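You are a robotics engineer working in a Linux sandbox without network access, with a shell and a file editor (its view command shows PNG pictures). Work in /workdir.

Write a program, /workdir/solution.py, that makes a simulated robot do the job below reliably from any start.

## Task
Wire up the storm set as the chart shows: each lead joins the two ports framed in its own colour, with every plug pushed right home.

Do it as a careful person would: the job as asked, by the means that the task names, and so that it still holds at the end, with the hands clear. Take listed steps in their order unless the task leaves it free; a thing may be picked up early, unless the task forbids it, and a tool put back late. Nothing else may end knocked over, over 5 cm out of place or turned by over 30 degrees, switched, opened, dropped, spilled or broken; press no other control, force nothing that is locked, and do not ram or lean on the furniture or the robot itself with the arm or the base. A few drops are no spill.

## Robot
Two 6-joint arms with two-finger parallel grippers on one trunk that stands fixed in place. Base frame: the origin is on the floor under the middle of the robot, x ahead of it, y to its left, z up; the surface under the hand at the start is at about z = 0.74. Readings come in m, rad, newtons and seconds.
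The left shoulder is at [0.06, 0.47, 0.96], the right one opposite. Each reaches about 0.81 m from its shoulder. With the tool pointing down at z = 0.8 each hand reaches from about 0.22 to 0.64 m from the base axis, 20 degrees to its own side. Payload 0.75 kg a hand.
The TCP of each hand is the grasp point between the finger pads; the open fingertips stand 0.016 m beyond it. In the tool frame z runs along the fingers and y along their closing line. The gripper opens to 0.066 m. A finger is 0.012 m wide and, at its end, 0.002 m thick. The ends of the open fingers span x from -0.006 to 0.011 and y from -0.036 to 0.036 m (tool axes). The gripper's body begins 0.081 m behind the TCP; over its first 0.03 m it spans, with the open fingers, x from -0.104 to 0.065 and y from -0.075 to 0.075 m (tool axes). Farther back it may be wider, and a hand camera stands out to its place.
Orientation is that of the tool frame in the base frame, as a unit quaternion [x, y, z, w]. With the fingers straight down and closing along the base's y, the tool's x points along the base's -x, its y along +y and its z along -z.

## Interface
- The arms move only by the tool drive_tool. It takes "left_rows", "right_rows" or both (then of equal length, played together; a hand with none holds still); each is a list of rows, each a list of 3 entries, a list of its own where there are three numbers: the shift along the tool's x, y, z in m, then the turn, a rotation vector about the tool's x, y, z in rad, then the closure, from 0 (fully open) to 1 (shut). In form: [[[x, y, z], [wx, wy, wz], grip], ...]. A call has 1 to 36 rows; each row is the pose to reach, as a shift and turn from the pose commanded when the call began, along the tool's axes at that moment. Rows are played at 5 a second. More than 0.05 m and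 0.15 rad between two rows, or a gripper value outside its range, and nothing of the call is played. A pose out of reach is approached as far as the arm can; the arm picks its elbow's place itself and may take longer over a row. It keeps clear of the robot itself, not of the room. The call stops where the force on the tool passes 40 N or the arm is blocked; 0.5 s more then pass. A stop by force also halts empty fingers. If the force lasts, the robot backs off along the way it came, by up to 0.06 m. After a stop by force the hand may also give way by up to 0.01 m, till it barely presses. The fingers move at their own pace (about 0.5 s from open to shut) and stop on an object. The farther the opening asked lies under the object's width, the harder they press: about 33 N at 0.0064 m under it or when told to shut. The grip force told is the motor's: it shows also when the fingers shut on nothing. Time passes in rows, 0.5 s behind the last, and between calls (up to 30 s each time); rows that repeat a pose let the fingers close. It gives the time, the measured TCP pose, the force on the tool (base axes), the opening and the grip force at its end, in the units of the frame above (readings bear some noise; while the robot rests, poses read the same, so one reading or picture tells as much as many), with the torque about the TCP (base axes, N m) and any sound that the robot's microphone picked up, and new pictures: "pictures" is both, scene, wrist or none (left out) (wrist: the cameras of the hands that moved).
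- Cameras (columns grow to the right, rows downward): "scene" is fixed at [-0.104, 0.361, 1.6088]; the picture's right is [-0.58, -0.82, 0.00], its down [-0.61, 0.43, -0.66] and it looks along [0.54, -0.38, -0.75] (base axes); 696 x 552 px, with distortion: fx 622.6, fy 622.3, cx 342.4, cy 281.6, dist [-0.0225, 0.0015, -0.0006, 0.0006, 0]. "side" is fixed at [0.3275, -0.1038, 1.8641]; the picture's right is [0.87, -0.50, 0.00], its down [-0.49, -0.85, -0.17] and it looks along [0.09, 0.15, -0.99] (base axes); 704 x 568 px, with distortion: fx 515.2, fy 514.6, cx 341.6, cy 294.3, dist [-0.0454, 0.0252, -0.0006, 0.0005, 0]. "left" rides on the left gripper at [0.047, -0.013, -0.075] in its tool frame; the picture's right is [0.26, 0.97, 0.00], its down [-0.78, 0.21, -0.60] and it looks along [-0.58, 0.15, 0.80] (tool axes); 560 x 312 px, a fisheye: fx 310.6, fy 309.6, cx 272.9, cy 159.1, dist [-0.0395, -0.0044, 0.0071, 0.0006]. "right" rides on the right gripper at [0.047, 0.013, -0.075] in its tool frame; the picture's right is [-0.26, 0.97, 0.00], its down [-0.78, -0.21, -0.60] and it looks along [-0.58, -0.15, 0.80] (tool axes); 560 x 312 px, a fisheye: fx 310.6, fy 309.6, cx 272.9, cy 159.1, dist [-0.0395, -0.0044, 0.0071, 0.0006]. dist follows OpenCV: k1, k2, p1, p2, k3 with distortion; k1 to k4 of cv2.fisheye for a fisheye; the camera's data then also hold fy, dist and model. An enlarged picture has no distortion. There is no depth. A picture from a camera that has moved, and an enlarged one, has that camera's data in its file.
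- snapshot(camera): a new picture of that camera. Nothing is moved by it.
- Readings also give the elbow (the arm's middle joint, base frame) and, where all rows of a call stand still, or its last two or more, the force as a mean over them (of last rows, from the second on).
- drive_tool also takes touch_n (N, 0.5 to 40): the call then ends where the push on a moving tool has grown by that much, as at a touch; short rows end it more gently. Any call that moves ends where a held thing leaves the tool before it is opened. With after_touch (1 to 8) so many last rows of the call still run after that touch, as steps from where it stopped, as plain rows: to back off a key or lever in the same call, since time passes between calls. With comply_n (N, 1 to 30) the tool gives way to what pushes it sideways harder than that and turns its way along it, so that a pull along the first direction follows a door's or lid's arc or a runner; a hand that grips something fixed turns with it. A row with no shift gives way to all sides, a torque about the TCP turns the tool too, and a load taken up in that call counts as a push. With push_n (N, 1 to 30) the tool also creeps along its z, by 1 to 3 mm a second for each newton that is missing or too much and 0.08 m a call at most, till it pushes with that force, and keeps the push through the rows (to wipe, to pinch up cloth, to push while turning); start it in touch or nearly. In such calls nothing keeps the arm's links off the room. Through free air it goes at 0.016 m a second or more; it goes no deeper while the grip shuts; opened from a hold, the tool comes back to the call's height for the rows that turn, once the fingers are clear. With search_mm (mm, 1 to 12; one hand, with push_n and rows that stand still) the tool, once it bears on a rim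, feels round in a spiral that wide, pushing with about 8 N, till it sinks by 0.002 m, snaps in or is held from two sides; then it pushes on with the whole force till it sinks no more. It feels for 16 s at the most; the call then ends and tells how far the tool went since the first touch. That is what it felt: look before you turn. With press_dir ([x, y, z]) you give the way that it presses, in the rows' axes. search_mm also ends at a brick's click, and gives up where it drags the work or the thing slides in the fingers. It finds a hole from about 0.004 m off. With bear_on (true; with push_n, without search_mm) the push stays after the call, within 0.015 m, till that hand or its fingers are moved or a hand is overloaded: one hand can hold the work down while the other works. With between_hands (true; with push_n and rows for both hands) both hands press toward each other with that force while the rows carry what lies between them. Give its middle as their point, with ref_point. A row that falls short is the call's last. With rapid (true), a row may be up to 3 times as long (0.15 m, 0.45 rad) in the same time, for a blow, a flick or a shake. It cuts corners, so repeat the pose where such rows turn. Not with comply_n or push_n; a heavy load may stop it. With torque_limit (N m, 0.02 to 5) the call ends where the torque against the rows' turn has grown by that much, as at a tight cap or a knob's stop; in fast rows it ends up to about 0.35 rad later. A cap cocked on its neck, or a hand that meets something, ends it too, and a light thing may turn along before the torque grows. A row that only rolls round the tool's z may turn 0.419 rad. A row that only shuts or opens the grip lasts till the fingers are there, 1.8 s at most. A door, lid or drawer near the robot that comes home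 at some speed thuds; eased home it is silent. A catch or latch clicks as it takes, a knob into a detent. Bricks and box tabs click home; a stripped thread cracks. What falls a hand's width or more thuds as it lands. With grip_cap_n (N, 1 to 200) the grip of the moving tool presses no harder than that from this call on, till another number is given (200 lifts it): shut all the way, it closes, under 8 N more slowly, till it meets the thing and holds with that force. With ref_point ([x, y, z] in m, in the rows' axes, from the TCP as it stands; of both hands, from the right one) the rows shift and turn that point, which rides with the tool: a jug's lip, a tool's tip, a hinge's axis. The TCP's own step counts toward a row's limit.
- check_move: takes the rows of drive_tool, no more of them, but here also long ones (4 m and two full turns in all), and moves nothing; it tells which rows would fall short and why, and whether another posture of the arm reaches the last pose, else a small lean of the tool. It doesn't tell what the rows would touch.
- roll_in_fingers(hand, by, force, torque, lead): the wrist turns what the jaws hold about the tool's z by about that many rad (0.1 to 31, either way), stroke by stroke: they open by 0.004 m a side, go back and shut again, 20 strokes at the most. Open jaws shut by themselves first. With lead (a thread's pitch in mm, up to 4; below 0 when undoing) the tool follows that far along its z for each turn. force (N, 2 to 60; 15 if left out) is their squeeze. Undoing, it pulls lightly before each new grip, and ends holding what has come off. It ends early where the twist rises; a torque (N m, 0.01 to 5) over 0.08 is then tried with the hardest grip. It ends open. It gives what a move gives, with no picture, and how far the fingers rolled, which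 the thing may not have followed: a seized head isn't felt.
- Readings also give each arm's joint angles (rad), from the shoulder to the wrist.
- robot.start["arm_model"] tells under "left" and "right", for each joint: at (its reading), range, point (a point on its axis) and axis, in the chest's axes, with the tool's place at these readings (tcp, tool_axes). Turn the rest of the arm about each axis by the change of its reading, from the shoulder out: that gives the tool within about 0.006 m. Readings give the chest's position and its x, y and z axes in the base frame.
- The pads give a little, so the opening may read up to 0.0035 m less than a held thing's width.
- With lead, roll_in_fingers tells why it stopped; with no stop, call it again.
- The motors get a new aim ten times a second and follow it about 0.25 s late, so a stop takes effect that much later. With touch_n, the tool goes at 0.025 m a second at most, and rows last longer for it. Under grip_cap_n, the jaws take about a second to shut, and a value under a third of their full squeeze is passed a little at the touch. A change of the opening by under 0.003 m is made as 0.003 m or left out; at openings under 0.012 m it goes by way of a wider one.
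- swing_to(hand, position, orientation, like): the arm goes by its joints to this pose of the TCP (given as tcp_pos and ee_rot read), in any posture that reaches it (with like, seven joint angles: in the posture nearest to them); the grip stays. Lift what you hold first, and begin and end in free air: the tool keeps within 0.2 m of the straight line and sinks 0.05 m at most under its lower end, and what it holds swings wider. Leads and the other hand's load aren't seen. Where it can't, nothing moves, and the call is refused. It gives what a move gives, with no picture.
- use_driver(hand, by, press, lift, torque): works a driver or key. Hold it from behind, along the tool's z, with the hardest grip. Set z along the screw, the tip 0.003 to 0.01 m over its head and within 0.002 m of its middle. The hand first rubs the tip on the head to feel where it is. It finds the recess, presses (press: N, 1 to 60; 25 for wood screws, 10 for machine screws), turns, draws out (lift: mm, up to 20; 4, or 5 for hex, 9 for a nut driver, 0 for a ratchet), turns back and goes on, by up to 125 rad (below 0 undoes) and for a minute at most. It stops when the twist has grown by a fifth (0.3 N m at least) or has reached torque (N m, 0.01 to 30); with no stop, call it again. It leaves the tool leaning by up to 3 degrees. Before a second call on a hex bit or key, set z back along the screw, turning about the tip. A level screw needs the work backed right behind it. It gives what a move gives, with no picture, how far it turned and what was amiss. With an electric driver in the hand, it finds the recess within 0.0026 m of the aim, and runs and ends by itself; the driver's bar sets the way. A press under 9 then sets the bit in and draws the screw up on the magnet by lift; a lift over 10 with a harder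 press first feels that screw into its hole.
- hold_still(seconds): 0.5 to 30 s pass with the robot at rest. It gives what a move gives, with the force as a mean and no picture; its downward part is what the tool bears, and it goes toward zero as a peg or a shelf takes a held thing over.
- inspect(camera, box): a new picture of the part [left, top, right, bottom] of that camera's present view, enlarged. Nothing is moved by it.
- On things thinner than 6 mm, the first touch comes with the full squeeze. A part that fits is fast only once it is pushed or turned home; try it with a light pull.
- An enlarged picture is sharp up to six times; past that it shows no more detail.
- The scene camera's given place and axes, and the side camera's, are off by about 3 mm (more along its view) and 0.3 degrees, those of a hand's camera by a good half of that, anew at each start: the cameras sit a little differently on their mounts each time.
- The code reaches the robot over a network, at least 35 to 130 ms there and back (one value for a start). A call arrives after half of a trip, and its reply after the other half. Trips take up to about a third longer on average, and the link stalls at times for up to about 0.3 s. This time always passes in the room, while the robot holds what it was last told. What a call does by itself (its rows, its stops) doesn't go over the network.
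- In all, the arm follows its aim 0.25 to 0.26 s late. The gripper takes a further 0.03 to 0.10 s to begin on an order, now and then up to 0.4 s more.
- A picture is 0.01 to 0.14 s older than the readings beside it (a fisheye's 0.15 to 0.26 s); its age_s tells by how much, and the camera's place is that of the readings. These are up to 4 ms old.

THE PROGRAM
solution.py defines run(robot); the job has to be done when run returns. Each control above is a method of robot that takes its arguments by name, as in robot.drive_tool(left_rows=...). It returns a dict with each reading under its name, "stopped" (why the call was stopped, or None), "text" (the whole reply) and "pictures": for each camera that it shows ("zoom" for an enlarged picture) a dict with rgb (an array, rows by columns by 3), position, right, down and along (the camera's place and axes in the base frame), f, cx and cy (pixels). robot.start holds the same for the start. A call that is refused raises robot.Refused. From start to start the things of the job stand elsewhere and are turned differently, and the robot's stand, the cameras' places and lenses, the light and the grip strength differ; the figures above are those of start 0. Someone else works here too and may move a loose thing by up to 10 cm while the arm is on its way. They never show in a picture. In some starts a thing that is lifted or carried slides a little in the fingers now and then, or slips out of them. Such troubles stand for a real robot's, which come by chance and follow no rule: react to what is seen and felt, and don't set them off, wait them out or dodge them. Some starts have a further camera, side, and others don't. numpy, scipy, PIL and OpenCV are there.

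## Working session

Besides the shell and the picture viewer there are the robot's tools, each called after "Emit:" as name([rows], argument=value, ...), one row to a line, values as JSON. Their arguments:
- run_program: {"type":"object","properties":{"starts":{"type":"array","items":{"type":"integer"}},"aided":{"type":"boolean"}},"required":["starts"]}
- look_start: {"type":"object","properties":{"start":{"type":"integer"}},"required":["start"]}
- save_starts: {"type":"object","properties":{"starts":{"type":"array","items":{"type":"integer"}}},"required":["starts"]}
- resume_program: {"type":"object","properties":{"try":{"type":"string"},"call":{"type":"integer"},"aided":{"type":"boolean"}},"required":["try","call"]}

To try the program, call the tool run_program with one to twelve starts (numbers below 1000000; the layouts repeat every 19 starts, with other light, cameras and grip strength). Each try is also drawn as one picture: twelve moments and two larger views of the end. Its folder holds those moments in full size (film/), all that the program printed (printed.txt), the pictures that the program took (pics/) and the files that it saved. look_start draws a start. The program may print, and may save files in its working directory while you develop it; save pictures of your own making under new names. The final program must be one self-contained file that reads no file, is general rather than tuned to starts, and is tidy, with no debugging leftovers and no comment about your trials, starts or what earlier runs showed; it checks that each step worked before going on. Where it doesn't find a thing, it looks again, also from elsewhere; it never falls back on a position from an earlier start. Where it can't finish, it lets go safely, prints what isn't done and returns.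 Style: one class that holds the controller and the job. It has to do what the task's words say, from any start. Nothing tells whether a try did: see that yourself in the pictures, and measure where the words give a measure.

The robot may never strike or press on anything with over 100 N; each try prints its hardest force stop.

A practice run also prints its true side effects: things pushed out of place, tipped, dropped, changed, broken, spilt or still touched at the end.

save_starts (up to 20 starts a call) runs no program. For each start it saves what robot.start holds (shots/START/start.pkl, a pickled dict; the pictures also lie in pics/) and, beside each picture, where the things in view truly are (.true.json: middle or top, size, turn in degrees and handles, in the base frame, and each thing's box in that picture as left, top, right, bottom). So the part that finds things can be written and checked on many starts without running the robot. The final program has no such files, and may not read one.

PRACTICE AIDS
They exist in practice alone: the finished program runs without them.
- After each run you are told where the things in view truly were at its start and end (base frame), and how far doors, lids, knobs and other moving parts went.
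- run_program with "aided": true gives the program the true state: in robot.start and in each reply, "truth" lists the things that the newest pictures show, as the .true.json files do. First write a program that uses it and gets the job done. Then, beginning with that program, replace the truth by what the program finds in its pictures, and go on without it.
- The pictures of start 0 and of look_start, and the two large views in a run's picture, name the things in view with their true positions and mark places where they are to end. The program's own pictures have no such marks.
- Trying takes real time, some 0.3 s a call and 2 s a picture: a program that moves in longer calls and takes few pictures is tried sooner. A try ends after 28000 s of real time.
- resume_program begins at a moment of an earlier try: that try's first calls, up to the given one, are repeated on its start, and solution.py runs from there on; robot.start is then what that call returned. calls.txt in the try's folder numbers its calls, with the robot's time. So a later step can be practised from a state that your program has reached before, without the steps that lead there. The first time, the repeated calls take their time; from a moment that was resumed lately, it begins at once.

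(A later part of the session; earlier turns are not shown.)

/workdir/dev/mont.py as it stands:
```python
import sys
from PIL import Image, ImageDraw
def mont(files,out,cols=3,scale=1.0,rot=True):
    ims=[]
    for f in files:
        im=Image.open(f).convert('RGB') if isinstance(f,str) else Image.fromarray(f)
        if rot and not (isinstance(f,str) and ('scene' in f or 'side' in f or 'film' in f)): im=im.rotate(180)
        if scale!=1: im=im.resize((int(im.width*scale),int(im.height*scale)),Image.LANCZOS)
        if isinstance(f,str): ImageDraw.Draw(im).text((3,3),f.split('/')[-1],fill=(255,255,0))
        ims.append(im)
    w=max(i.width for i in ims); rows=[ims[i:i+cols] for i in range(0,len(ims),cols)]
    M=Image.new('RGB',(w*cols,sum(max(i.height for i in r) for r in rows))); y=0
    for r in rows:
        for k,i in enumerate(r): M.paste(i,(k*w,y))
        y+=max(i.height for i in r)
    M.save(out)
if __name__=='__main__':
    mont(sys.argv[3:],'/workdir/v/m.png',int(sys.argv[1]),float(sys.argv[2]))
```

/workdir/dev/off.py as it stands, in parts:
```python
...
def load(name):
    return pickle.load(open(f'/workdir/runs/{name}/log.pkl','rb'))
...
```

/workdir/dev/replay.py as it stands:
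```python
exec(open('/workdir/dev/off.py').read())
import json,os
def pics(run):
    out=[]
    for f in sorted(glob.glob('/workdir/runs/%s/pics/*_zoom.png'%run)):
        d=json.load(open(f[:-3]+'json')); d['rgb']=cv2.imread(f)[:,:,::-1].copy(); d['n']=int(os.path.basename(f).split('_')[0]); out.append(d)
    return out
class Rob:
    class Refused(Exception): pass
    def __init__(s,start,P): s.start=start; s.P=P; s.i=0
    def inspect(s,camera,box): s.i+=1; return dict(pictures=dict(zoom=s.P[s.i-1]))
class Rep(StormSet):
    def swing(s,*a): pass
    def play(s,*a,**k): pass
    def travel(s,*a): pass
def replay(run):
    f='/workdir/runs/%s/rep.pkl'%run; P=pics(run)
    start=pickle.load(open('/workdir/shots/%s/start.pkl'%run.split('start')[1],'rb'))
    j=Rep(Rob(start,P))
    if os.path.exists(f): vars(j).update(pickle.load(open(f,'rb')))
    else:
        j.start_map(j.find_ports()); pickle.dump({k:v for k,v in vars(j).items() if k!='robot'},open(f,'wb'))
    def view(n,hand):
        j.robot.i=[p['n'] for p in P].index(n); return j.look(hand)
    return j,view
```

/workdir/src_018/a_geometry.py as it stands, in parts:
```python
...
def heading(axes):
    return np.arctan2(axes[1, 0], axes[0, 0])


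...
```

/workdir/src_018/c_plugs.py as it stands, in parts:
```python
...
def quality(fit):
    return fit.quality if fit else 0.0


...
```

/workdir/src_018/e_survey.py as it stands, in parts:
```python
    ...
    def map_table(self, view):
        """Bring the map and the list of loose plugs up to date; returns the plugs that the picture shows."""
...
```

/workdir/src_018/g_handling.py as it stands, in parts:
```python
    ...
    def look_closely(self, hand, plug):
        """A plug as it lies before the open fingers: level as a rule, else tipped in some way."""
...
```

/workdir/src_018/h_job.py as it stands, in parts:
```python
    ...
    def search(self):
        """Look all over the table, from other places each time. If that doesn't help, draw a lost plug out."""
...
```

```bash
cd /workdir && cat src/f_planning.py && cat dev/off.py
```

```text
    # ------------------------------------------------------------ how the leads lie

    def seated(self, port, depth=None, roll=0.0):
        """A plug whose tip is `depth` inside a port: right home, unless told otherwise."""
        short = 0 if depth is None else TIP_LENGTH[port.kind] - depth
        return Record(colour=port.colour, kind=port.kind, R=port.R @ about_x(roll), anchored=True,
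                      p=behind(port, BODY_HALF[port.kind][0] + short))

    def far_end(self, plug):
        """The other end of a loose plug's lead; if that hasn't been seen yet, where it is likely to be."""
        ends = self.plugs + [self.seated(port) for port in self.ports if port.filled]
        likely = altered(plug, p=behind(plug, 0.3), R=plug.R @ about_z(np.pi), kind=None)
        return next((end for end in ends if end.colour == plug.colour and end is not plug), likely)

    def port_for(self, plug):
        """The port for a plug; two alike ends go to their ports without crossing."""
        ports = [port for port in self.open_ports(plug.colour) if port.kind == plug.kind]
        return max(ports, key=lambda port: port.p[1] * (plug.p[1] - self.far_end(plug).p[1]))

    def cord_length(self, colour):
        """A length that a lead's cord has at least, between the boots."""
        places = [port.p[1] for port in self.ports if port.colour == colour]
        return max(self.spans.get(colour, 0) - 2 * BOOT_END, np.ptp(places) + 0.02)

    def slack(self, plug, place):
        """How much cord is to spare with a plug at another place; below zero, it pulls at the far end."""
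        span = length(behind(place, BOOT_END) - behind(self.far_end(plug), BOOT_END))
        return self.cord_length(plug.colour) - span

    def crowds(self, plug, place, other):
        """Whether a plug, put at a place, would hem another one in or may lay its cord on it."""
        far_end = self.far_end(plug)
        near, far = behind(place, STIFF_END), behind(far_end, STIFF_END if far_end.anchored else BOOT_END)
        spare = max(self.slack(plug, place), 0)
        points = np.array([other.p, behind(other, 0.03)])
        in_loop = length(points - near) + length(points - far) < length(near - far) + spare + 0.012
        stirred = far_end.anchored | (length(points - near) < 0.14 + spare / 2)
        beside = place.anchored and self.distance_to_row(other.p) < 0.085 and abs(other.p[1] - place.p[1]) < 0.085
        return beside or (in_loop & stirred).any()

    def crowded(self, plug, place):
        return [other for other in self.located() if other.colour != plug.colour and self.crowds(plug, place, other)]

    def share_of(self, labels, plug, points):
        return np.isin(self.labels[map_cells(self.grid, plug.p + points @ plug.R.T)], labels).mean()

    def foreign_share(self, plug, points):
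        return self.share_of([index for index, colour in enumerate(COLOURS) if colour != plug.colour], plug, points)

    def cord_beside(self, plug):
        """Whether another lead's cord lies where the jaws would close on a plug."""
        width = BODY_HALF[plug.kind][1]
        jaw = patch(-0.012, 0.012, width, width + JAW_ROOM / 2 + 0.003)
        return max(self.foreign_share(plug, jaw * [1, side, 1]) for side in (-1, 1)) > 0.12

    def covered(self, plug):
        """Whether another cord lies over a plug or cuts across the first stretch of its cord."""
        if self.foreign_share(plug, patch(-0.02, 0.012, -0.0045, 0.005)) > 0.08:
            return True
        _, pieces = cv2.connectedComponents((self.labels == COLOURS.index(plug.colour)).astype(np.uint8))
        piece = pieces[map_cells(self.grid, plug.p + patch(-0.012, 0.012, -0.004, 0.004) @ plug.R.T)].max()
        cut = length((self.grid[pieces == piece] - plug.p)[:, :2]).max() < 0.045
        return cut and self.foreign_share(plug, patch(-0.055, -0.02, -0.018, 0.018)) > 0.05

    def clutter(self, spot):
        """How unfit a spot on the table is for a plug."""
        own = [BARE, COLOURS.index(spot.colour)]
        under, around = patch(-0.02, 0.026, -0.015, 0.016), patch(-0.036, 0.04, -0.03, 0.031)
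        return (12 * (1 - self.share_of(own, spot, under)) + 2 * (1 - self.share_of(own, spot, around))
                + 6 * self.share_of([OTHER], spot, around))

    # ------------------------------------------------------------ planning

    def grasp(self, hand, plug, tilt, roll=0.0, backwards=False, lift=0.0, by_neck=False):
        """A grasp with the fingertips as low as the table lets them: across a plug's middle, or just behind its body.

        Only the thin neck can be held by fingers that are rolled far over, as they must be close to the devices.
        """
        half, level = BODY_HALF[plug.kind], about_z(heading(plug.R))
        width, rolled = NECK_WIDTH if by_neck else 2 * half[1], level @ about_x(roll)
        axes = rolled @ hand_axes(np.pi * backwards, tilt)
        tips = finger_edges(width)[:, 1:3].reshape(-1, 3) @ axes.T
        height = 0.0015 * (1 - abs(np.sin(roll)) * (not by_neck)) + lift
        rise = (height - half[2] - tips[:, 2].min()) / rolled[2, 2]
        position = plug.p + rolled @ [0.001 - tips.mean(0) @ level[:, 0], 0, rise]
        lookout = drawn_back(position, axes, LOOK_BACK)
        if by_neck:
            points = (hand_points(width) @ axes.T + position - plug.p) @ level
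            position = position - level[:, 0] * (points[points[:, 2] < half[2] + 0.002, 0].max() + half[0] + 0.003)
        return Record(hand=hand, style=(tilt, roll, backwards, lift, by_neck), roll=roll, by_neck=by_neck,
                      pose=(position, axes), lookout=lookout, opening=width + JAW_ROOM + 0.005 * abs(np.sin(roll)),
                      grip=Record(p=axes.T @ (plug.p - position), R=axes.T @ (level if by_neck else rolled)))

    def pose_cost(self, hand, pose, opening, plug):
        """How awkward it is for a hand to come to a pose at a plug, and to leave it."""
        poses = [drawn_back(*pose, way) for way in (0, LOOK_BACK / 2, LOOK_BACK)]
        strain = max(self.strain(hand, *pose) for pose in poses[::2])
        if strain == np.inf:
            return np.inf
        room = min(self.clearance(*pose, opening, plug) for pose in poses)
        return strain + 2 * max(0, 1 - room / 0.01) ** 2 + (np.inf if room < -0.002 else 0)

    def way_in(self, hand, port, grip):
        """The cost of the easiest way to bring a gripped plug into a port, and the plug's roll on it."""
        ways = [(np.inf, 0.0)]
        for roll in np.radians([0, -15, 15, -30, 30] if port.kind == "round" else [0]):
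            home, start = (self.seated(port, depth, roll) for depth in (None, -0.04))
            pose = hand_pose(home.p, home.R, grip)
            strain = max(self.strain(hand, *pose), self.strain(hand, *hand_pose(start.p + 0.02 * Z, start.R, grip)))
            room = self.clearance(*pose, 2 * BODY_HALF[port.kind][1] + JAW_ROOM, home)
            if room > 0.001:
                ways.append((strain + 0.7 * abs(roll) + max(0, 1 - room / 0.006), roll))
        return min(ways)

    def direct_grasps(self, plug, port, rolls=(0, -8, 8, -15, 15, -22, 22)):
        """The grasps with which a plug can go straight on into its port, best first."""
        grasps = []
        for hand, tilt, roll in product(SIDES, np.radians(PLUGGING_TILTS), np.radians(rolls)):
            grasp = self.grasp(hand, plug, tilt, roll)
            grasp.cost = (self.pose_cost(hand, grasp.pose, grasp.opening, plug) + 3 * roll ** 2
                          + 2 * abs(tilt - np.radians(PLUGGING_TILTS[0])))
            if grasp.cost < np.inf:
                cost, roll = self.way_in(hand, port, grasp.grip)
                home = self.seated(port, roll=roll)
                grasp.cost += cost + 0.3 * self.twist(hand, grasp.pose, hand_pose(home.p, home.R, grasp.grip))
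                grasps.append(grasp)
        return sorted((grasp for grasp in grasps if grasp.cost < 2.2), key=lambda grasp: grasp.cost)

    def fetching_grasps(self, plug, lift=0.0):
        """All grasps with which a plug, or a stretch of cord, can be taken from where it lies, best first."""
        grasps, parts = [], [plug.kind]
        if plug.kind != "cord" and self.foreign_share(plug, patch(-0.036, -0.015, -0.012, 0.013)) < 0.05:
            parts.append("neck")
        for part in parts:
            rolls = np.radians(range(-ROLL_LIMITS[part], ROLL_LIMITS[part] + 1, 6))
            for hand, tilt, roll, backwards in product(SIDES, np.radians([0, -15, 15, 30]), rolls, (False, True)):
                grasp = self.grasp(hand, plug, tilt, roll, backwards, lift * (abs(roll) < 0.25), part == "neck")
                grasp.cost = (self.pose_cost(hand, grasp.pose, grasp.opening, plug) + 0.3 * abs(tilt) + 0.1 * backwards
                              + (0.4 + roll ** 2 if grasp.by_neck else 3 * roll ** 2))
                if grasp.cost < np.inf and self.strain(hand, *grasp.lookout) < np.inf:
                    grasps.append(grasp)
        return sorted(grasps, key=lambda grasp: grasp.cost)

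    def release_pose(self, hand, spot):
        """The pose for letting go of the held plug. A flat one that is held on edge is tipped so that it falls flat."""
        load = self.arms[hand].load
        if not load.on_edge:
            return hand_pose(spot.p + 0.0015 * Z, spot.R, load.grip)
        return hand_pose(spot.p + 0.018 * Z, spot.R @ about_x(0.85 * (-1) ** (load.plug.tries // 2)), load.grip)

    def free_spot(self, hand, make_way_for=None):
        """Where to lay the held plug: on bare table, within its cord's reach, and well placed to be plugged in."""
        plug, here = self.arms[hand].load.plug, self.held_plug(hand)
        port, anchored = self.port_for(plug), self.far_end(plug).anchored
        spots = []
        for back, aside, yaw in product(np.arange(0.09, 0.23, 0.012), np.arange(-0.12, 0.121, 0.02),
                                        np.radians(range(-75, 76, 15))):
            spot = altered(plug, R=about_z(heading(here.R) + yaw),
                           p=np.array([self.row.p[0] - back, here.p[1] + aside, self.grid[0, 0, 2]]))
            pull = max(0, 0.012 - self.slack(plug, spot))
            if not anchored or pull <= max(0, 0.012 - self.slack(plug, plug)):
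                spot.cost = 4 * length(spot.p - here.p) + 0.5 * abs(yaw) + 10 * pull + self.clutter(spot)
                spots.append(spot)
        best = Record(cost=np.inf)
        for spot in sorted(spots, key=lambda spot: spot.cost):
            if spot.cost > best.cost:
                break
            pose = self.release_pose(hand, spot)
            spot.cost += self.pose_cost(hand, pose, 0.03, plug) + 0.5 * len(self.crowded(plug, spot))
            if make_way_for:
                spot.cost += 2 * self.crowds(make_way_for, self.seated(self.port_for(make_way_for)), spot)
            if spot.cost < best.cost:
                spot.cost += min([grasp.cost for grasp in self.direct_grasps(spot, port, rolls=[0])] + [4])
                spot.cost += 0.3 * self.twist(hand, self.pose(hand), pose)
                best = min(best, spot, key=lambda spot: spot.cost)
        if best.cost == np.inf:
            raise RuntimeError(f"there is no room to lay the {plug.colour} plug down")
        return best

    def cord_points(self, colour):
        """The points of the map that a lead's cord runs through, less stray specks."""
        _, pieces, sizes, _ = cv2.connectedComponentsWithStats(lead_mask(self.labels, colour))
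        return self.grid[(self.labels == COLOURS.index(colour)) & (sizes[pieces, cv2.CC_STAT_AREA] > 100)]

    def cord_stretches(self, plug):
        """Stretches of a plug's cord, not far from it, that lie clear enough to be gripped."""
        points, stretches = self.cord_points(plug.colour), []
        for point in points[abs(length(points - plug.p) - 0.08) < 0.04]:
            if all(length(point - stretch.p) > 0.015 for stretch in stretches):
                near = points[length(points - point) < 0.012]
                _, spread, axes = np.linalg.svd(near - near.mean(0), full_matrices=False)
                stretch = Record(colour=plug.colour, kind="cord", p=near.mean(0) - 0.005 * Z,
                                 R=about_z(heading(axes.T)))
                if (len(near) > 25 and spread[1] < 0.4 * spread[0]
                        and self.foreign_share(stretch, patch(-0.012, 0.012, -0.014, 0.015)) < 0.03):
                    stretches.append(stretch)
        return stretches

    def plan_drag(self, plug):
        """A grasp on a plug's cord, and a shift of it that trails the plug to a better place."""
        far_end, plans = self.far_end(plug), []
        for stretch in self.cord_stretches(plug):
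            leash, rest = length(plug.p - stretch.p), length(far_end.p - stretch.p)
            for grasp, angle, way in product(self.fetching_grasps(stretch)[:1], np.radians(range(0, 360, 20)),
                                             (0.05, 0.07, 0.09)):
                shift = way * about_z(angle)[:, 0]
                end = stretch.p + shift
                axes = about_z(heading((plug.p - end)[:, None]))
                spot = altered(plug, p=end + leash * axes[:, 0], R=axes)
                taut = length(far_end.p - end) > max(rest, self.cord_length(plug.colour) - leash)
                if length(plug.p - end) > leash + 0.025 and not (taut and far_end.anchored):
                    pose = grasp.pose[0] + shift, grasp.pose[1]
                    cost = (grasp.cost + self.pose_cost(grasp.hand, pose, grasp.opening, plug) + 5 * leash + taut
                            + self.clutter(spot) + self.clutter(altered(stretch, p=end)) / 2
                            + 30 * max(0, 0.1 - self.distance_to_row(spot.p)))
                    plans.append(Record(cost=cost, grasp=grasp, shift=shift, spot=spot))
        return min((plan for plan in plans if plan.cost < np.inf), key=lambda plan: plan.cost, default=None)
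import sys,time,pickle; sys.path.insert(0,'/workdir/dev')
import glob
SRC=''.join(open(f).read() for f in sorted(glob.glob('/workdir/src/*.py')))
exec(SRC)
from mont import mont
np.set_printoptions(precision=4,suppress=True,linewidth=200)
def load(name):
    return pickle.load(open(f'/workdir/runs/{name}/log.pkl','rb'))
def job_of(L):
    j=StormSet.__new__(StormSet); vars(j).update(L['state']); return j
```

```bash
cd /workdir && cat src/e_survey.py | sed -n 1,120p; cat > dev/d1.py <<'EOF'
exec(open('/workdir/dev/replay.py').read())
j,view=replay('018_start1022')
print('table',j.table,'row',j.row.p,[ (h,np.degrees(a.errors[:6]).round(1),(a.errors[6:]).round(4)) for h,a in j.arms.items()])
for n,prev in ((397,395),(434,431),(382,380)):
    v=view(prev,'left'); j.plugs=[]; 
    try: shown=j.map_table(v)
    except Exception as e: print(e); continue
    for p in shown: print(n,'seen',p.colour,p.p,np.degrees(heading(p.R)).round())
    pl=[p for p in shown if p.colour=='yellow']
    if not pl: continue
    j.robot.i=[p['n'] for p in j.robot.P].index(n)
    s=j.look_closely('left',pl[0]); print(' close',s.p,np.degrees(Rotation.from_matrix(s.R).as_euler('ZYX')).round(),quality(s), 'above table',s.p[2]-j.table)
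    v=view(n,'left'); print(' cam',v.p,v.R[:,2])
EOF
python3 dev/d1.py
```

```text
    # ------------------------------------------------------------ looking

    def place_camera(self, hand, q, errors):
        """Where a hand's camera is when its arm's joints read q."""
        p, R = forward(SIDES[hand], q + errors[:6])
        mount_p, mount_R = self.arms[hand].mount
        return moved(p + R @ mount_p, R @ mount_R, errors[6:])

    def look(self, hand, target=None, radius=None):
        """An enlarged picture from a hand's camera: of all between the fingers, or round a target."""
        arm = self.arms[hand]
        height, width = arm.lens["rgb"].shape[:2]
        centre, half = np.array([arm.lens["cx"], arm.lens["cy"]]), height // 2 - 2
        if target is not None:
            p, R = self.place_camera(hand, self.joints(hand) - arm.errors[:6], arm.errors)
            sight = (target - p) @ R
            aside = max(length(sight[:2]), 1e-9)
            centre = centre + arm.lens["f"] * np.arctan2(aside, sight[2]) * sight[:2] / aside
            half = int(np.clip(arm.lens["f"] * np.arctan2(radius, length(sight)), 40, half))
        left, top = np.clip(centre - half, 0, [width - 2 * half, height - 2 * half]).astype(int).tolist()
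        picture = self.robot.inspect(camera=hand, box=[left, top, left + 2 * half, top + 2 * half])["pictures"]["zoom"]
        p, R = camera_pose(picture)
        axes = R @ arm.mount[1].T
        view = Record(hand=hand, rgb=picture["rgb"], f=picture["f"], c=np.array([picture["cx"], picture["cy"]]),
                      q=inverse(arm.side, p - axes @ arm.mount[0], axes), opening=self.grip_width(hand))
        return self.placed(view)

    def placed(self, view):
        view.p, view.R = self.place_camera(view.hand, view.q, self.arms[view.hand].errors)
        return view

    def overhead(self, hand, y):
        """The pose from which a hand sees the table round y, from its front edge to the devices."""
        x = max(self.row.p[0] - 0.2, STAND_FRONT + 0.075)
        tilt = np.arctan2(self.row.p[0] - 0.06 - x, 0.27) - np.radians(36)
        return np.array([x, SIDES[hand] * max(SIDES[hand] * y - 0.035, 0.01), self.table + 0.2]), hand_axes(0, tilt)

    def parked(self, hand):
        return self.overhead(hand, 0.46 * SIDES[hand])

    def sweep(self, shift=0.0):
        """Pictures of the whole table."""
        views = []
        for left, right in ((0.07, -0.49), (0.21, -0.35), (0.35, -0.21), (0.49, -0.07)):
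            self.arms["left"].opening = self.arms["right"].opening = FULL_OPENING
            self.travel({"left": self.overhead("left", left + shift), "right": self.overhead("right", right - shift)})
            views += [self.look(hand) for hand in SIDES]
        return views

    # ------------------------------------------------------------ finding the ports

    def note_frames(self, view):
        for frame in find_frames(view):
            if self.row and abs(self.distance_to_row(frame.p)) > 0.06:
                continue
            port = next((port for port in self.ports
                         if port.colour == frame.colour and abs(port.p[1] - frame.p[1]) < 0.045), None)
            if port is None:
                port = Record(colour=frame.colour, p=frame.p, R=np.eye(3), kind=None, face=None, filled=False,
                              short=0.0, pushes=0)
                self.ports.append(port)
            self.sightings.append(Record(view=view, port=port, corners=frame.corners))

    def calibrate_mounts(self, views):
        """Find how each camera sits on its hand from the fingers, which stay dark in all its pictures."""
        for hand, arm in self.arms.items():
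            own = [view for view in views if view.hand == hand]
            brightest = np.max([colour_strength(view.rgb, "white") for view in own], axis=0)
            darkness = -blur(np.sqrt(np.minimum(brightest, np.median(brightest))), 0.8)
            fit = fit_outline(own[0], darkness, finger_outline(own[0], arm.mount), np.zeros(6), np.zeros(6),
                              [0.002] * 3 + [0.003] * 3, [20, 10, 4, 2])
            if fit and fit.share > 0.7:
                arm.mount_error = fit.x

    def calibrate(self):
        """Find the errors of the joints' readings and of the cameras' mounts together with the ports' places.

        All frames lie in one upright plane at one height, and must look so from every posture.
        """
        def unpack(x):
            axes = about_z(x[26])
            return {"left": x[:12], "right": x[12:24]}, Record(p=np.array([x[24], 0, x[25]]), R=axes), x[27:]

        def misses(x):
            errors, row, places = unpack(x)
            places = {id(port): place for port, place in zip(self.ports, places)}
            cameras, result = {}, [(x[:27] - expected) / spread]
            for seen in self.sightings:
                view = seen.view
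                if id(view) not in cameras:
                    p, R = self.place_camera(view.hand, view.q, errors[view.hand])
                    cameras[id(view)] = Record(p=p, R=R, f=view.f, c=view.c)
                corners = (FRAME_CORNERS + places[id(seen.port)] * Y) @ row.R.T + row.p
                miss = project(cameras[id(view)], corners) - seen.corners
                result += [miss.mean(0) / (0.0025 * view.f), (miss - miss.mean(0)).ravel() / (0.2 + 0.0002 * view.f)]
            return np.concatenate(result)

        expected = np.r_[np.zeros(6), self.arms["left"].mount_error, np.zeros(6), self.arms["right"].mount_error,
                         0, TABLE_HEIGHT + PORT_HEIGHT, 0]
        spread = np.r_[np.tile([0.02, 0.012, 0.012, 0.04, 0.04, 0.06] + [5e-5] * 3 + [0.002] * 3, 2), 100, 0.002, 0.01]
        start = np.r_[self.arms["left"].errors, self.arms["right"].errors, self.row.p[[0, 2]], 0,
                      [port.p[1] for port in self.ports]]
        fit = least_squares(misses, start, loss="soft_l1", x_scale=0.01, ftol=1e-6, max_nfev=100)
        errors, self.row, places = unpack(fit.x)
        self.table = self.row.p[2] - PORT_HEIGHT
        for hand, arm in self.arms.items():
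            arm.errors = errors[hand]
        for port, place in zip(self.ports, places):
            port.p, port.R = self.row.p + place * self.row.R[:, 1], self.row.R

    def find_row(self):
        """Look ahead from well back until some frames show where the devices stand."""
        for y, height, tilt in ((0.17, 0.17, 15), (0.3, 0.15, 25), (0.12, 0.2, 0), (0.24, 0.13, 32)):
            for hand, side in SIDES.items():
                self.swing(hand, np.array([0.28, y * side, TABLE_HEIGHT + height]), hand_axes(0, np.radians(tilt)))
            self.play({hand: [arm.command] for hand, arm in self.arms.items()})
            for hand in SIDES:
                self.note_frames(self.look(hand))
            if len(self.ports) >= 2:
table 0.743387052510213 row [0.4734 0.     0.7834] [('left', array([ 0.1, -0.7,  0.3,  1.2, -0.7,  0.2]), array([ 0.0007,  0.0005,  0.0042, -0.0061,  0.0007, -0.0014])), ('right', array([ 0.5, -0.4,  0.1, -1.7,  0.7,  3.4]), array([-0.0012, -0.0007, -0.0009, -0.0019,  0.0014,  0.0046]))]
397 seen yellow [0.3712 0.2133 0.7455] -61.0
 close [0.3699 0.212  0.7494] [-61.  -1.   0.] 0.9322388910854025 above table 0.006019646995245598
 cam [0.3112 0.3172 0.808 ] [ 0.5849 -0.7911 -0.1791]
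434 seen yellow [0.371  0.2122 0.7455] -61.0
 close [0.3703 0.2119 0.7494] [-61.  -1.   0.] 0.7545824503900813 above table 0.005967335807957386
 cam [0.3076 0.3178 0.8089] [ 0.5884 -0.7879 -0.1817]
382 seen yellow [0.329  0.1947 0.7434] -86.0
 close [0.327  0.1935 0.7501] [-87.   4.   1.] 0.96994964331264 above table 0.006757859925384357
 cam [0.3154 0.2343 0.8744] [ 0.1923 -0.5625 -0.8041]
```

```bash
cd /workdir && cat dev/harness.py | head -90; python3 - <<'EOF'
import pickle,sys
exec(open('/workdir/dev/off.py').read())
L=load('015_start19'); print(L.keys()); 
for k,v in L.items():
    if isinstance(v,list) and v: print(k,len(v),type(v[0]), (list(v[0].keys()) if isinstance(v[0],dict) else (list(vars(v[0]).keys()) if hasattr(v[0],'__dict__') else len(v[0]))))
EOF
```

```text
import pickle, time, traceback, copy, sys
np.set_printoptions(precision=4, suppress=True, linewidth=200)
class Tap:
    def __init__(s, robot): s._r=robot; s.start=robot.start; s.Refused=robot.Refused; s.log=[]; s.real=0; s.job=None
    def __getattr__(s, name):
        def call(**k):
            t=time.time(); o=getattr(s._r,name)(**k); s.real+=time.time()-t
            s.log.append(dict(call=(name,k),**{a:b for a,b in o.items() if a!='pictures'}))
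            if o.get('stopped'): note('      STOP',o['stopped'][:110])
            for l in o['text'].split('\n'):
                if 'out of reach' in l: note('      REACH',l[-120:])
            if o.get('heard') and o['heard']!='snap': note('      HEARD',o['heard'])
            return o
        return call
VIEWS=[]; NOTES=open('notes.txt','w'); TAP=[]; MAPS=[]
def note(*a): print('%3d'%len(TAP[0].log),*a,file=NOTES,flush=True)
mm=lambda v:'['+' '.join('%.1f'%(1e3*a) for a in np.atleast_1d(v))+']'
dg=lambda v:'['+' '.join('%.1f'%np.degrees(a) for a in np.atleast_1d(v))+']'
nm=lambda p:p.colour[0]+p.kind[0]
_fit=fit_plug
def fit_plug(view,plug,spread,span,trials=(),held=False):
    r=_fit(view,plug,spread,span,trials,held)
    if view.target:
        if not hasattr(view,'fit') or quality(r)>quality(view.fit['result']): view.fit=dict(plug=copy.copy(plug),spread=spread,span=span,trials=trials,held=held,result=r)
        view.fits=getattr(view,'fits',0)+1
    return r
def fitnote(view):
    plug,r=view.fit['plug'],view.fit['result']
    return 'n%d '%view.fits+('None' if r is None else mm(plug.R.T@(r.p-plug.p))+dg(turn_between(about_z(heading(plug.R)),r.R))+' q%.2f z%.1f'%(r.quality,r.p[2]*1e3))
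class Dev(StormSet):
    def look(s,*a,**k):
        v=StormSet.look(s,*a,**k); v.call=len(s.robot.log); v.truth=s.robot.log[-1].get('truth'); v.tag=traceback.extract_stack()[-2].name; v.target=a[1:]; v.tool=s.pose(v.hand); VIEWS.append(v); return v
    def start_map(s,views):
        note('row',s.row.p,'yaw %.2f'%np.degrees(s.row.R[1,0]),' '.join('%s%.0f'%(nm(p),p.p[1]*1e3) for p in sorted(s.ports,key=lambda p:-p.p[1])))
        for h,a in s.arms.items(): note('   ',h,dg(a.errors[:6]),mm(a.errors[6:9]))
        StormSet.start_map(s,views); note('plugs',len(s.plugs))
    def search(s): note('search lost',[nm(p) for p in s.plugs if p.lost]); return StormSet.search(s)
    def handle(s,plug,due):
        note('HANDLE',nm(plug),'' if plug is due else 'for '+nm(due),'t%.0f d%.0f y%.0f yaw%.0f port%.0f try%d f%d'%(s.reading['time_s'],s.distance_to_devices(plug.p)*1e3,plug.p[1]*1e3,np.degrees(heading(plug.R)),s.port_for(plug).p[1]*1e3,plug.tries,plug.failures),'CORD' if s.cord_beside(plug) else '','COVERED' if s.covered(plug) else '')
        MAPS.append(dict(call=len(s.robot.log),labels=s.labels.astype(np.int8),plugs=copy.deepcopy(s.plugs),filled=[p.filled for p in s.ports],plug=copy.copy(plug),due=copy.copy(due)))
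        return StormSet.handle(s,plug,due)
    def look_closely(s,hand,plug):
        try: return StormSet.look_closely(s,hand,plug)
        finally: note('    close',fitnote(VIEWS[-1]))
    def take(s,plug,g):
        note('  take %s t%.0f r%.0f b%d l%.0f c%.2f'%(g.hand,np.degrees(g.style[0]),np.degrees(g.roll),g.style[2],g.style[3]*1e3,getattr(g,'cost',0)),'NECK' if g.by_neck else '')
        StormSet.take(s,plug,g)
    def close_on(s,g):
        StormSet.close_on(s,g); note('    width',mm(s.grip_width(g.hand)),'F',s.reading[g.hand+'_contact_force'],'want grip',mm(g.grip.p))
    def lift(s,hand):
        r=StormSet.lift(s,hand); note('    lifted',mm(s.grip_width(hand)),'' if r or s.arms[hand].load.by_neck else 'ASKEW','ON EDGE' if s.arms[hand].load.on_edge else ''); return r
    def drag(s,plug,plan):
        g=plan.grasp; note('  DRAG %s t%.0f r%.0f'%(g.hand,np.degrees(g.style[0]),np.degrees(g.roll)),'at',mm(g.pose[0]-plug.p),'by',mm(plan.shift),'c%.2f'%plan.cost); StormSet.drag(s,plug,plan)
    def move(s,hand,p,R,**k):
        StormSet.move(s,hand,p,R,**k); s.miss=R.T@(s.pose(hand)[0]-p)
    def set_fingers(s,hand,o):
        if o==0: note('    at grasp, tool miss',mm(s.miss),'F',s.reading[hand+'_contact_force'])
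        StormSet.set_fingers(s,hand,o)
    def measure_grip(s,hand,view):
        StormSet.measure_grip(s,hand,view); g=s.arms[hand].load.grip; f=view.fit['result']
        note('    grip',f is not None,mm(g.p),'tilt %.1f yaw %.1f roll %.1f'%tuple(np.degrees([np.arctan2(g.R[2,0],-g.R[0,0]),g.R[1,0],g.R[1,2]])),'q%.2f'%f.quality if f else '','w',mm(s.grip_width(hand)))
    def sight(s,hand,port):
        r=StormSet.sight(s,hand,port); note('    port moved',mm(r.p-port.p),dg(turn_between(port.R,r.R)),'tip',mm(s.tip_in(hand,r))); return r
    def steer(s,hand,port,depth,roll,aside=np.zeros(3),**k):
        StormSet.steer(s,hand,port,depth,roll,aside,**k)
        note('      steer %.1f r%.0f'%(depth*1e3,np.degrees(roll)),'ff%.1f'%length(k['force']) if 'force' in k else '','tip',mm(s.tip_in(hand,port)),'F',s.reading[hand+'_contact_force'],s.reading.get('heard') or '')
    def push_home(s,*a):
        r=StormSet.push_home(s,*a)
        if not r: note('  NOSNAP')
        return r
    def push_again(s,port): note('AGAIN',nm(port),mm(port.short)); StormSet.push_again(s,port)
    def free_spot(s,*a):
        spot=StormSet.free_spot(s,*a); note('  lay at d%.0f y%.0f yaw%.0f c%.2f'%(s.distance_to_row(spot.p)*1e3,spot.p[1]*1e3,np.degrees(heading(spot.R)),spot.cost)); return spot
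    def check_ports(s): note('CHECK'); StormSet.check_ports(s)
    def check_port(s,hand,port):
        StormSet.check_port(s,hand,port); note('  short',nm(port),mm(port.short) if port.filled else 'GONE',fitnote(VIEWS[-1]))
    def attempt(s,action):
        def wrapped():
            try: return action()
            except (RuntimeError,s.robot.Refused) as e:
                note('SETBACK',str(e)[:120],[f.name for f in traceback.extract_tb(sys.exc_info()[2])][-6:]); raise
        return StormSet.attempt(s,wrapped)
def state(job): return {k:v for k,v in vars(job).items() if k!='robot'}
def dump(job,tap,t0):
    pickle.dump(dict(log=tap.log,views=VIEWS,state=state(job),start=tap.start,maps=MAPS),open('log.pkl','wb'))
    note('real %.0f robot-calls %.0f cpu %.0f calls %d pics %d time %.0f'%(time.time()-t0,tap.real,time.process_time(),len(tap.log),len(VIEWS),job.reading['time_s']))
def run(robot):
    t0=time.time(); tap=Tap(robot); TAP.append(tap); job=Dev(tap)
dict_keys(['log', 'views', 'state', 'start', 'maps'])
log 423 <class 'dict'> ['call', 'stopped', 'text', 'time_s', 'left_tcp_pos', 'left_ee_rot', 'left_contact_force', 'left_torque', 'left_gripper_width', 'left_gripper_force', 'left_joint angles', 'left_elbow', 'right_tcp_pos', 'right_ee_rot', 'right_contact_force', 'right_torque', 'right_gripper_width', 'right_gripper_force', 'right_joint angles', 'right_elbow', 'chest position', 'chest axes', 'truth']
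views 102 <class 'types.SimpleNamespace'> ['hand', 'rgb', 'f', 'c', 'q', 'opening', 'p', 'R', 'call', 'truth', 'tag', 'target', 'tool']
maps 18 <class 'dict'> ['call', 'labels', 'plugs', 'filled', 'plug', 'due']
```

```bash
cd /workdir && cat > dev/d2.py <<'EOF'
import glob,re,numpy as np
rows=[]
for f in sorted(glob.glob('/workdir/runs/01[345]_start*/notes.txt')):
    last=''
    for l in open(f):
        if ' take ' in l or 'DRAG' in l: last=l.strip()
        if 'HANDLE' in l: h=l.strip()
        m=re.search(r'at grasp, tool miss \[(.*?)\] F \[(.*?)\]',l)
        if m:
            F=np.array([float(x) for x in m.group(2).replace(',',' ').split()]); rows.append((np.linalg.norm(F),F,m.group(1),f.split('/')[-2],last,h))
a=np.array([r[0] for r in rows]); print(len(a),np.percentile(a,[10,50,75,90,95,99,100]).round(1))
for r in sorted(rows,key=lambda r:-r[0])[:25]: print('%.1f'%r[0],*r[1:])
EOF
python3 dev/d2.py
```

```text
608 [ 2.2  5.5  7.8 10.5 12.9 17.8 37.4]
37.4 [-25.1   8.1  26.5] -1.2 0.5 -2.7 015_start29 130   take left t15 r-36 b0 l0 c0.99 NECK 130 HANDLE rr for yr t172 d32 y333 yaw71 port194 try0 f0
24.3 [-17.2  -2.1  17. ] 1.5 -0.3 -2.2 013_start4 41   take left t30 r-36 b0 l0 c1.39 41 HANDLE yr  t44 d20 y415 yaw71 port369 try0 f0
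20.9 [-12.8  -8.5  14.2] 0.2 -0.5 -2.2 013_start4 384   DRAG right t0 r-30 at [-33.9 -108.8 11.4] by [-45.0 -77.9 0.0] c3.67 384 HANDLE wf  t550 d7 y-103 yaw79 port49 try6 f6
20.0 [-11.6  -8.   14.2] -1.4 -0.8 -2.8 013_start4 203   DRAG right t0 r36 at [-20.6 -44.2 11.2] by [-84.6 -30.8 0.0] c2.68 203 HANDLE wf  t290 d8 y-92 yaw83 port49 try2 f2
18.4 [-12.5   1.4  13.4] -0.4 0.0 -1.8 014_start4 42   take left t30 r-36 b0 l0 c0.97 NECK 42 HANDLE yr  t46 d20 y415 yaw71 port369 try0 f0
18.3 [-11.2  -6.5  13. ] -1.3 -1.3 -2.6 013_start4 322   DRAG right t0 r36 at [-17.5 -38.8 7.4] by [-68.9 -57.9 0.0] c2.82 322 HANDLE wf  t458 d11 y-92 yaw82 port49 try4 f4
17.8 [-7.4  9.4 13.2] 2.0 1.5 -1.0 015_start35 366   take left t45 r22 b0 l0 c0.66 366 HANDLE yr  t486 d75 y280 yaw-32 port303 try1 f0
17.7 [-10.7  -6.4  12.6] -1.3 -1.2 -2.4 013_start11 246   DRAG right t0 r36 at [-12.6 -100.8 8.3] by [-84.6 -30.8 0.0] c8.50 246 HANDLE bf  t315 d8 y-98 yaw85 port-1 try3 f3
17.7 [-5.8  0.4 16.7] -3.1 8.4 -10.1 013_start17 492   take left t-15 r-36 b1 l0 c3.09 492 HANDLE wf  t667 d15 y91 yaw87 port98 try6 f6 CORD
17.5 [-10.4  -8.8  11. ] -0.5 -1.6 -2.5 013_start4 334   DRAG right t0 r36 at [-16.5 -38.5 7.1] by [-68.9 -57.9 0.0] c2.80 334 HANDLE wf  t478 d12 y-93 yaw82 port49 try5 f5
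17.1 [ 8.8 -7.4 12.6] 0.7 -0.3 -1.4 015_start29 384   take left t45 r15 b0 l0 c0.50 384 HANDLE yr  t513 d219 y421 yaw126 port361 try2 f0
17.0 [-9.5  0.  14.1] -0.5 2.1 -1.0 013_start10 159   take left t-15 r-30 b1 l0 c1.42 159 HANDLE rr for yr t201 d33 y333 yaw70 port194 try0 f0 CORD
17.0 [-9.8 -5.6 12.7] -1.5 -1.7 -3.2 013_start11 369   DRAG right t-15 r36 at [-10.8 -113.2 9.3] by [-84.6 -30.8 0.0] c9.12 369 HANDLE bf  t486 d9 y-99 yaw86 port-1 try5 f5
16.9 [-8.   0.3 14.9] -4.0 7.7 -10.8 013_start17 465   take left t-15 r-36 b1 l0 c1.71 465 HANDLE wf  t632 d20 y94 yaw86 port98 try5 f5 CORD
16.8 [ -4.1 -11.8  11.3] -0.8 -2.7 -0.4 015_start29 106   take right t45 r8 b0 l0 c0.34 106 HANDLE gf  t137 d181 y-90 yaw88 port-59 try0 f0
16.2 [-9.9 -4.9 11.8] -1.4 0.2 -4.4 013_start4 287   DRAG right t-15 r-36 at [-21.1 -42.5 10.9] by [-68.9 -57.9 0.0] c2.84 287 HANDLE wf  t406 d9 y-92 yaw83 port49 try3 f3
16.0 [-5.7  9.7 11.4] -0.6 1.5 -0.7 015_start24 333   take left t45 r-8 b0 l0 c0.45 333 HANDLE yr  t461 d88 y103 yaw-67 port150 try1 f0
15.8 [-9.  -7.9 10.3] -1.6 -1.4 -2.3 013_start11 162   DRAG right t0 r36 at [-17.3 -36.9 8.7] by [-65.8 -23.9 0.0] c4.24 162 HANDLE bf  t206 d8 y-97 yaw84 port-1 try2 f2
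15.7 [-10.6  -8.1   8.2] -1.8 -1.1 -1.7 013_start17 546   DRAG right t30 r36 at [-16.1 -120.3 10.0] by [-84.6 -30.8 0.0] c11.01 492 HANDLE wf  t667 d15 y91 yaw87 port98 try6 f6 CORD
14.6 [-6.7  6.8 11. ] 0.7 1.1 -1.5 015_start19 121   take left t45 r-8 b0 l0 c0.64 121 HANDLE yr  t160 d159 y252 yaw-71 port308 try1 f0
14.5 [ 1.   0.8 14.4] 0.9 1.4 -0.3 013_start1 287   DRAG left t0 r6 at [-10.4 44.9 14.4] by [-68.9 57.9 0.0] c0.74 287 HANDLE yr  t384 d101 y139 yaw-78 port255 try0 f0  COVERED
14.3 [-8.2  7.6  8.9] 1.6 -0.2 0.4 014_start8 287   DRAG left t0 r0 at [-4.3 75.3 17.2] by [-45.0 77.9 0.0] c1.49 287 HANDLE yr for rr t381 d113 y76 yaw-92 port203 try0 f0 CORD COVERED
13.7 [ 1.  -1.7 13.6] -0.9 0.4 -1.6 015_start25 267   DRAG right t0 r0 at [-23.0 53.6 7.5] by [-15.6 88.6 0.0] c0.56 267 HANDLE wr  t367 d149 y-141 yaw-68 port-109 try0 f0  COVERED
13.6 [-1.4 -7.  11.6] 0.6 1.5 -0.3 015_start35 177   take left t45 r-8 b0 l0 c0.20 177 HANDLE bf  t238 d136 y117 yaw66 port47 try2 f0
13.6 [-0.4  0.6 13.6] 1.3 1.0 0.4 015_start35 342   DRAG left t0 r0 at [-8.7 35.8 15.7] by [15.6 88.6 0.0] c0.63 342 HANDLE yr for rr t449 d103 y188 yaw-77 port303 try0 f0 CORD COVERED
```

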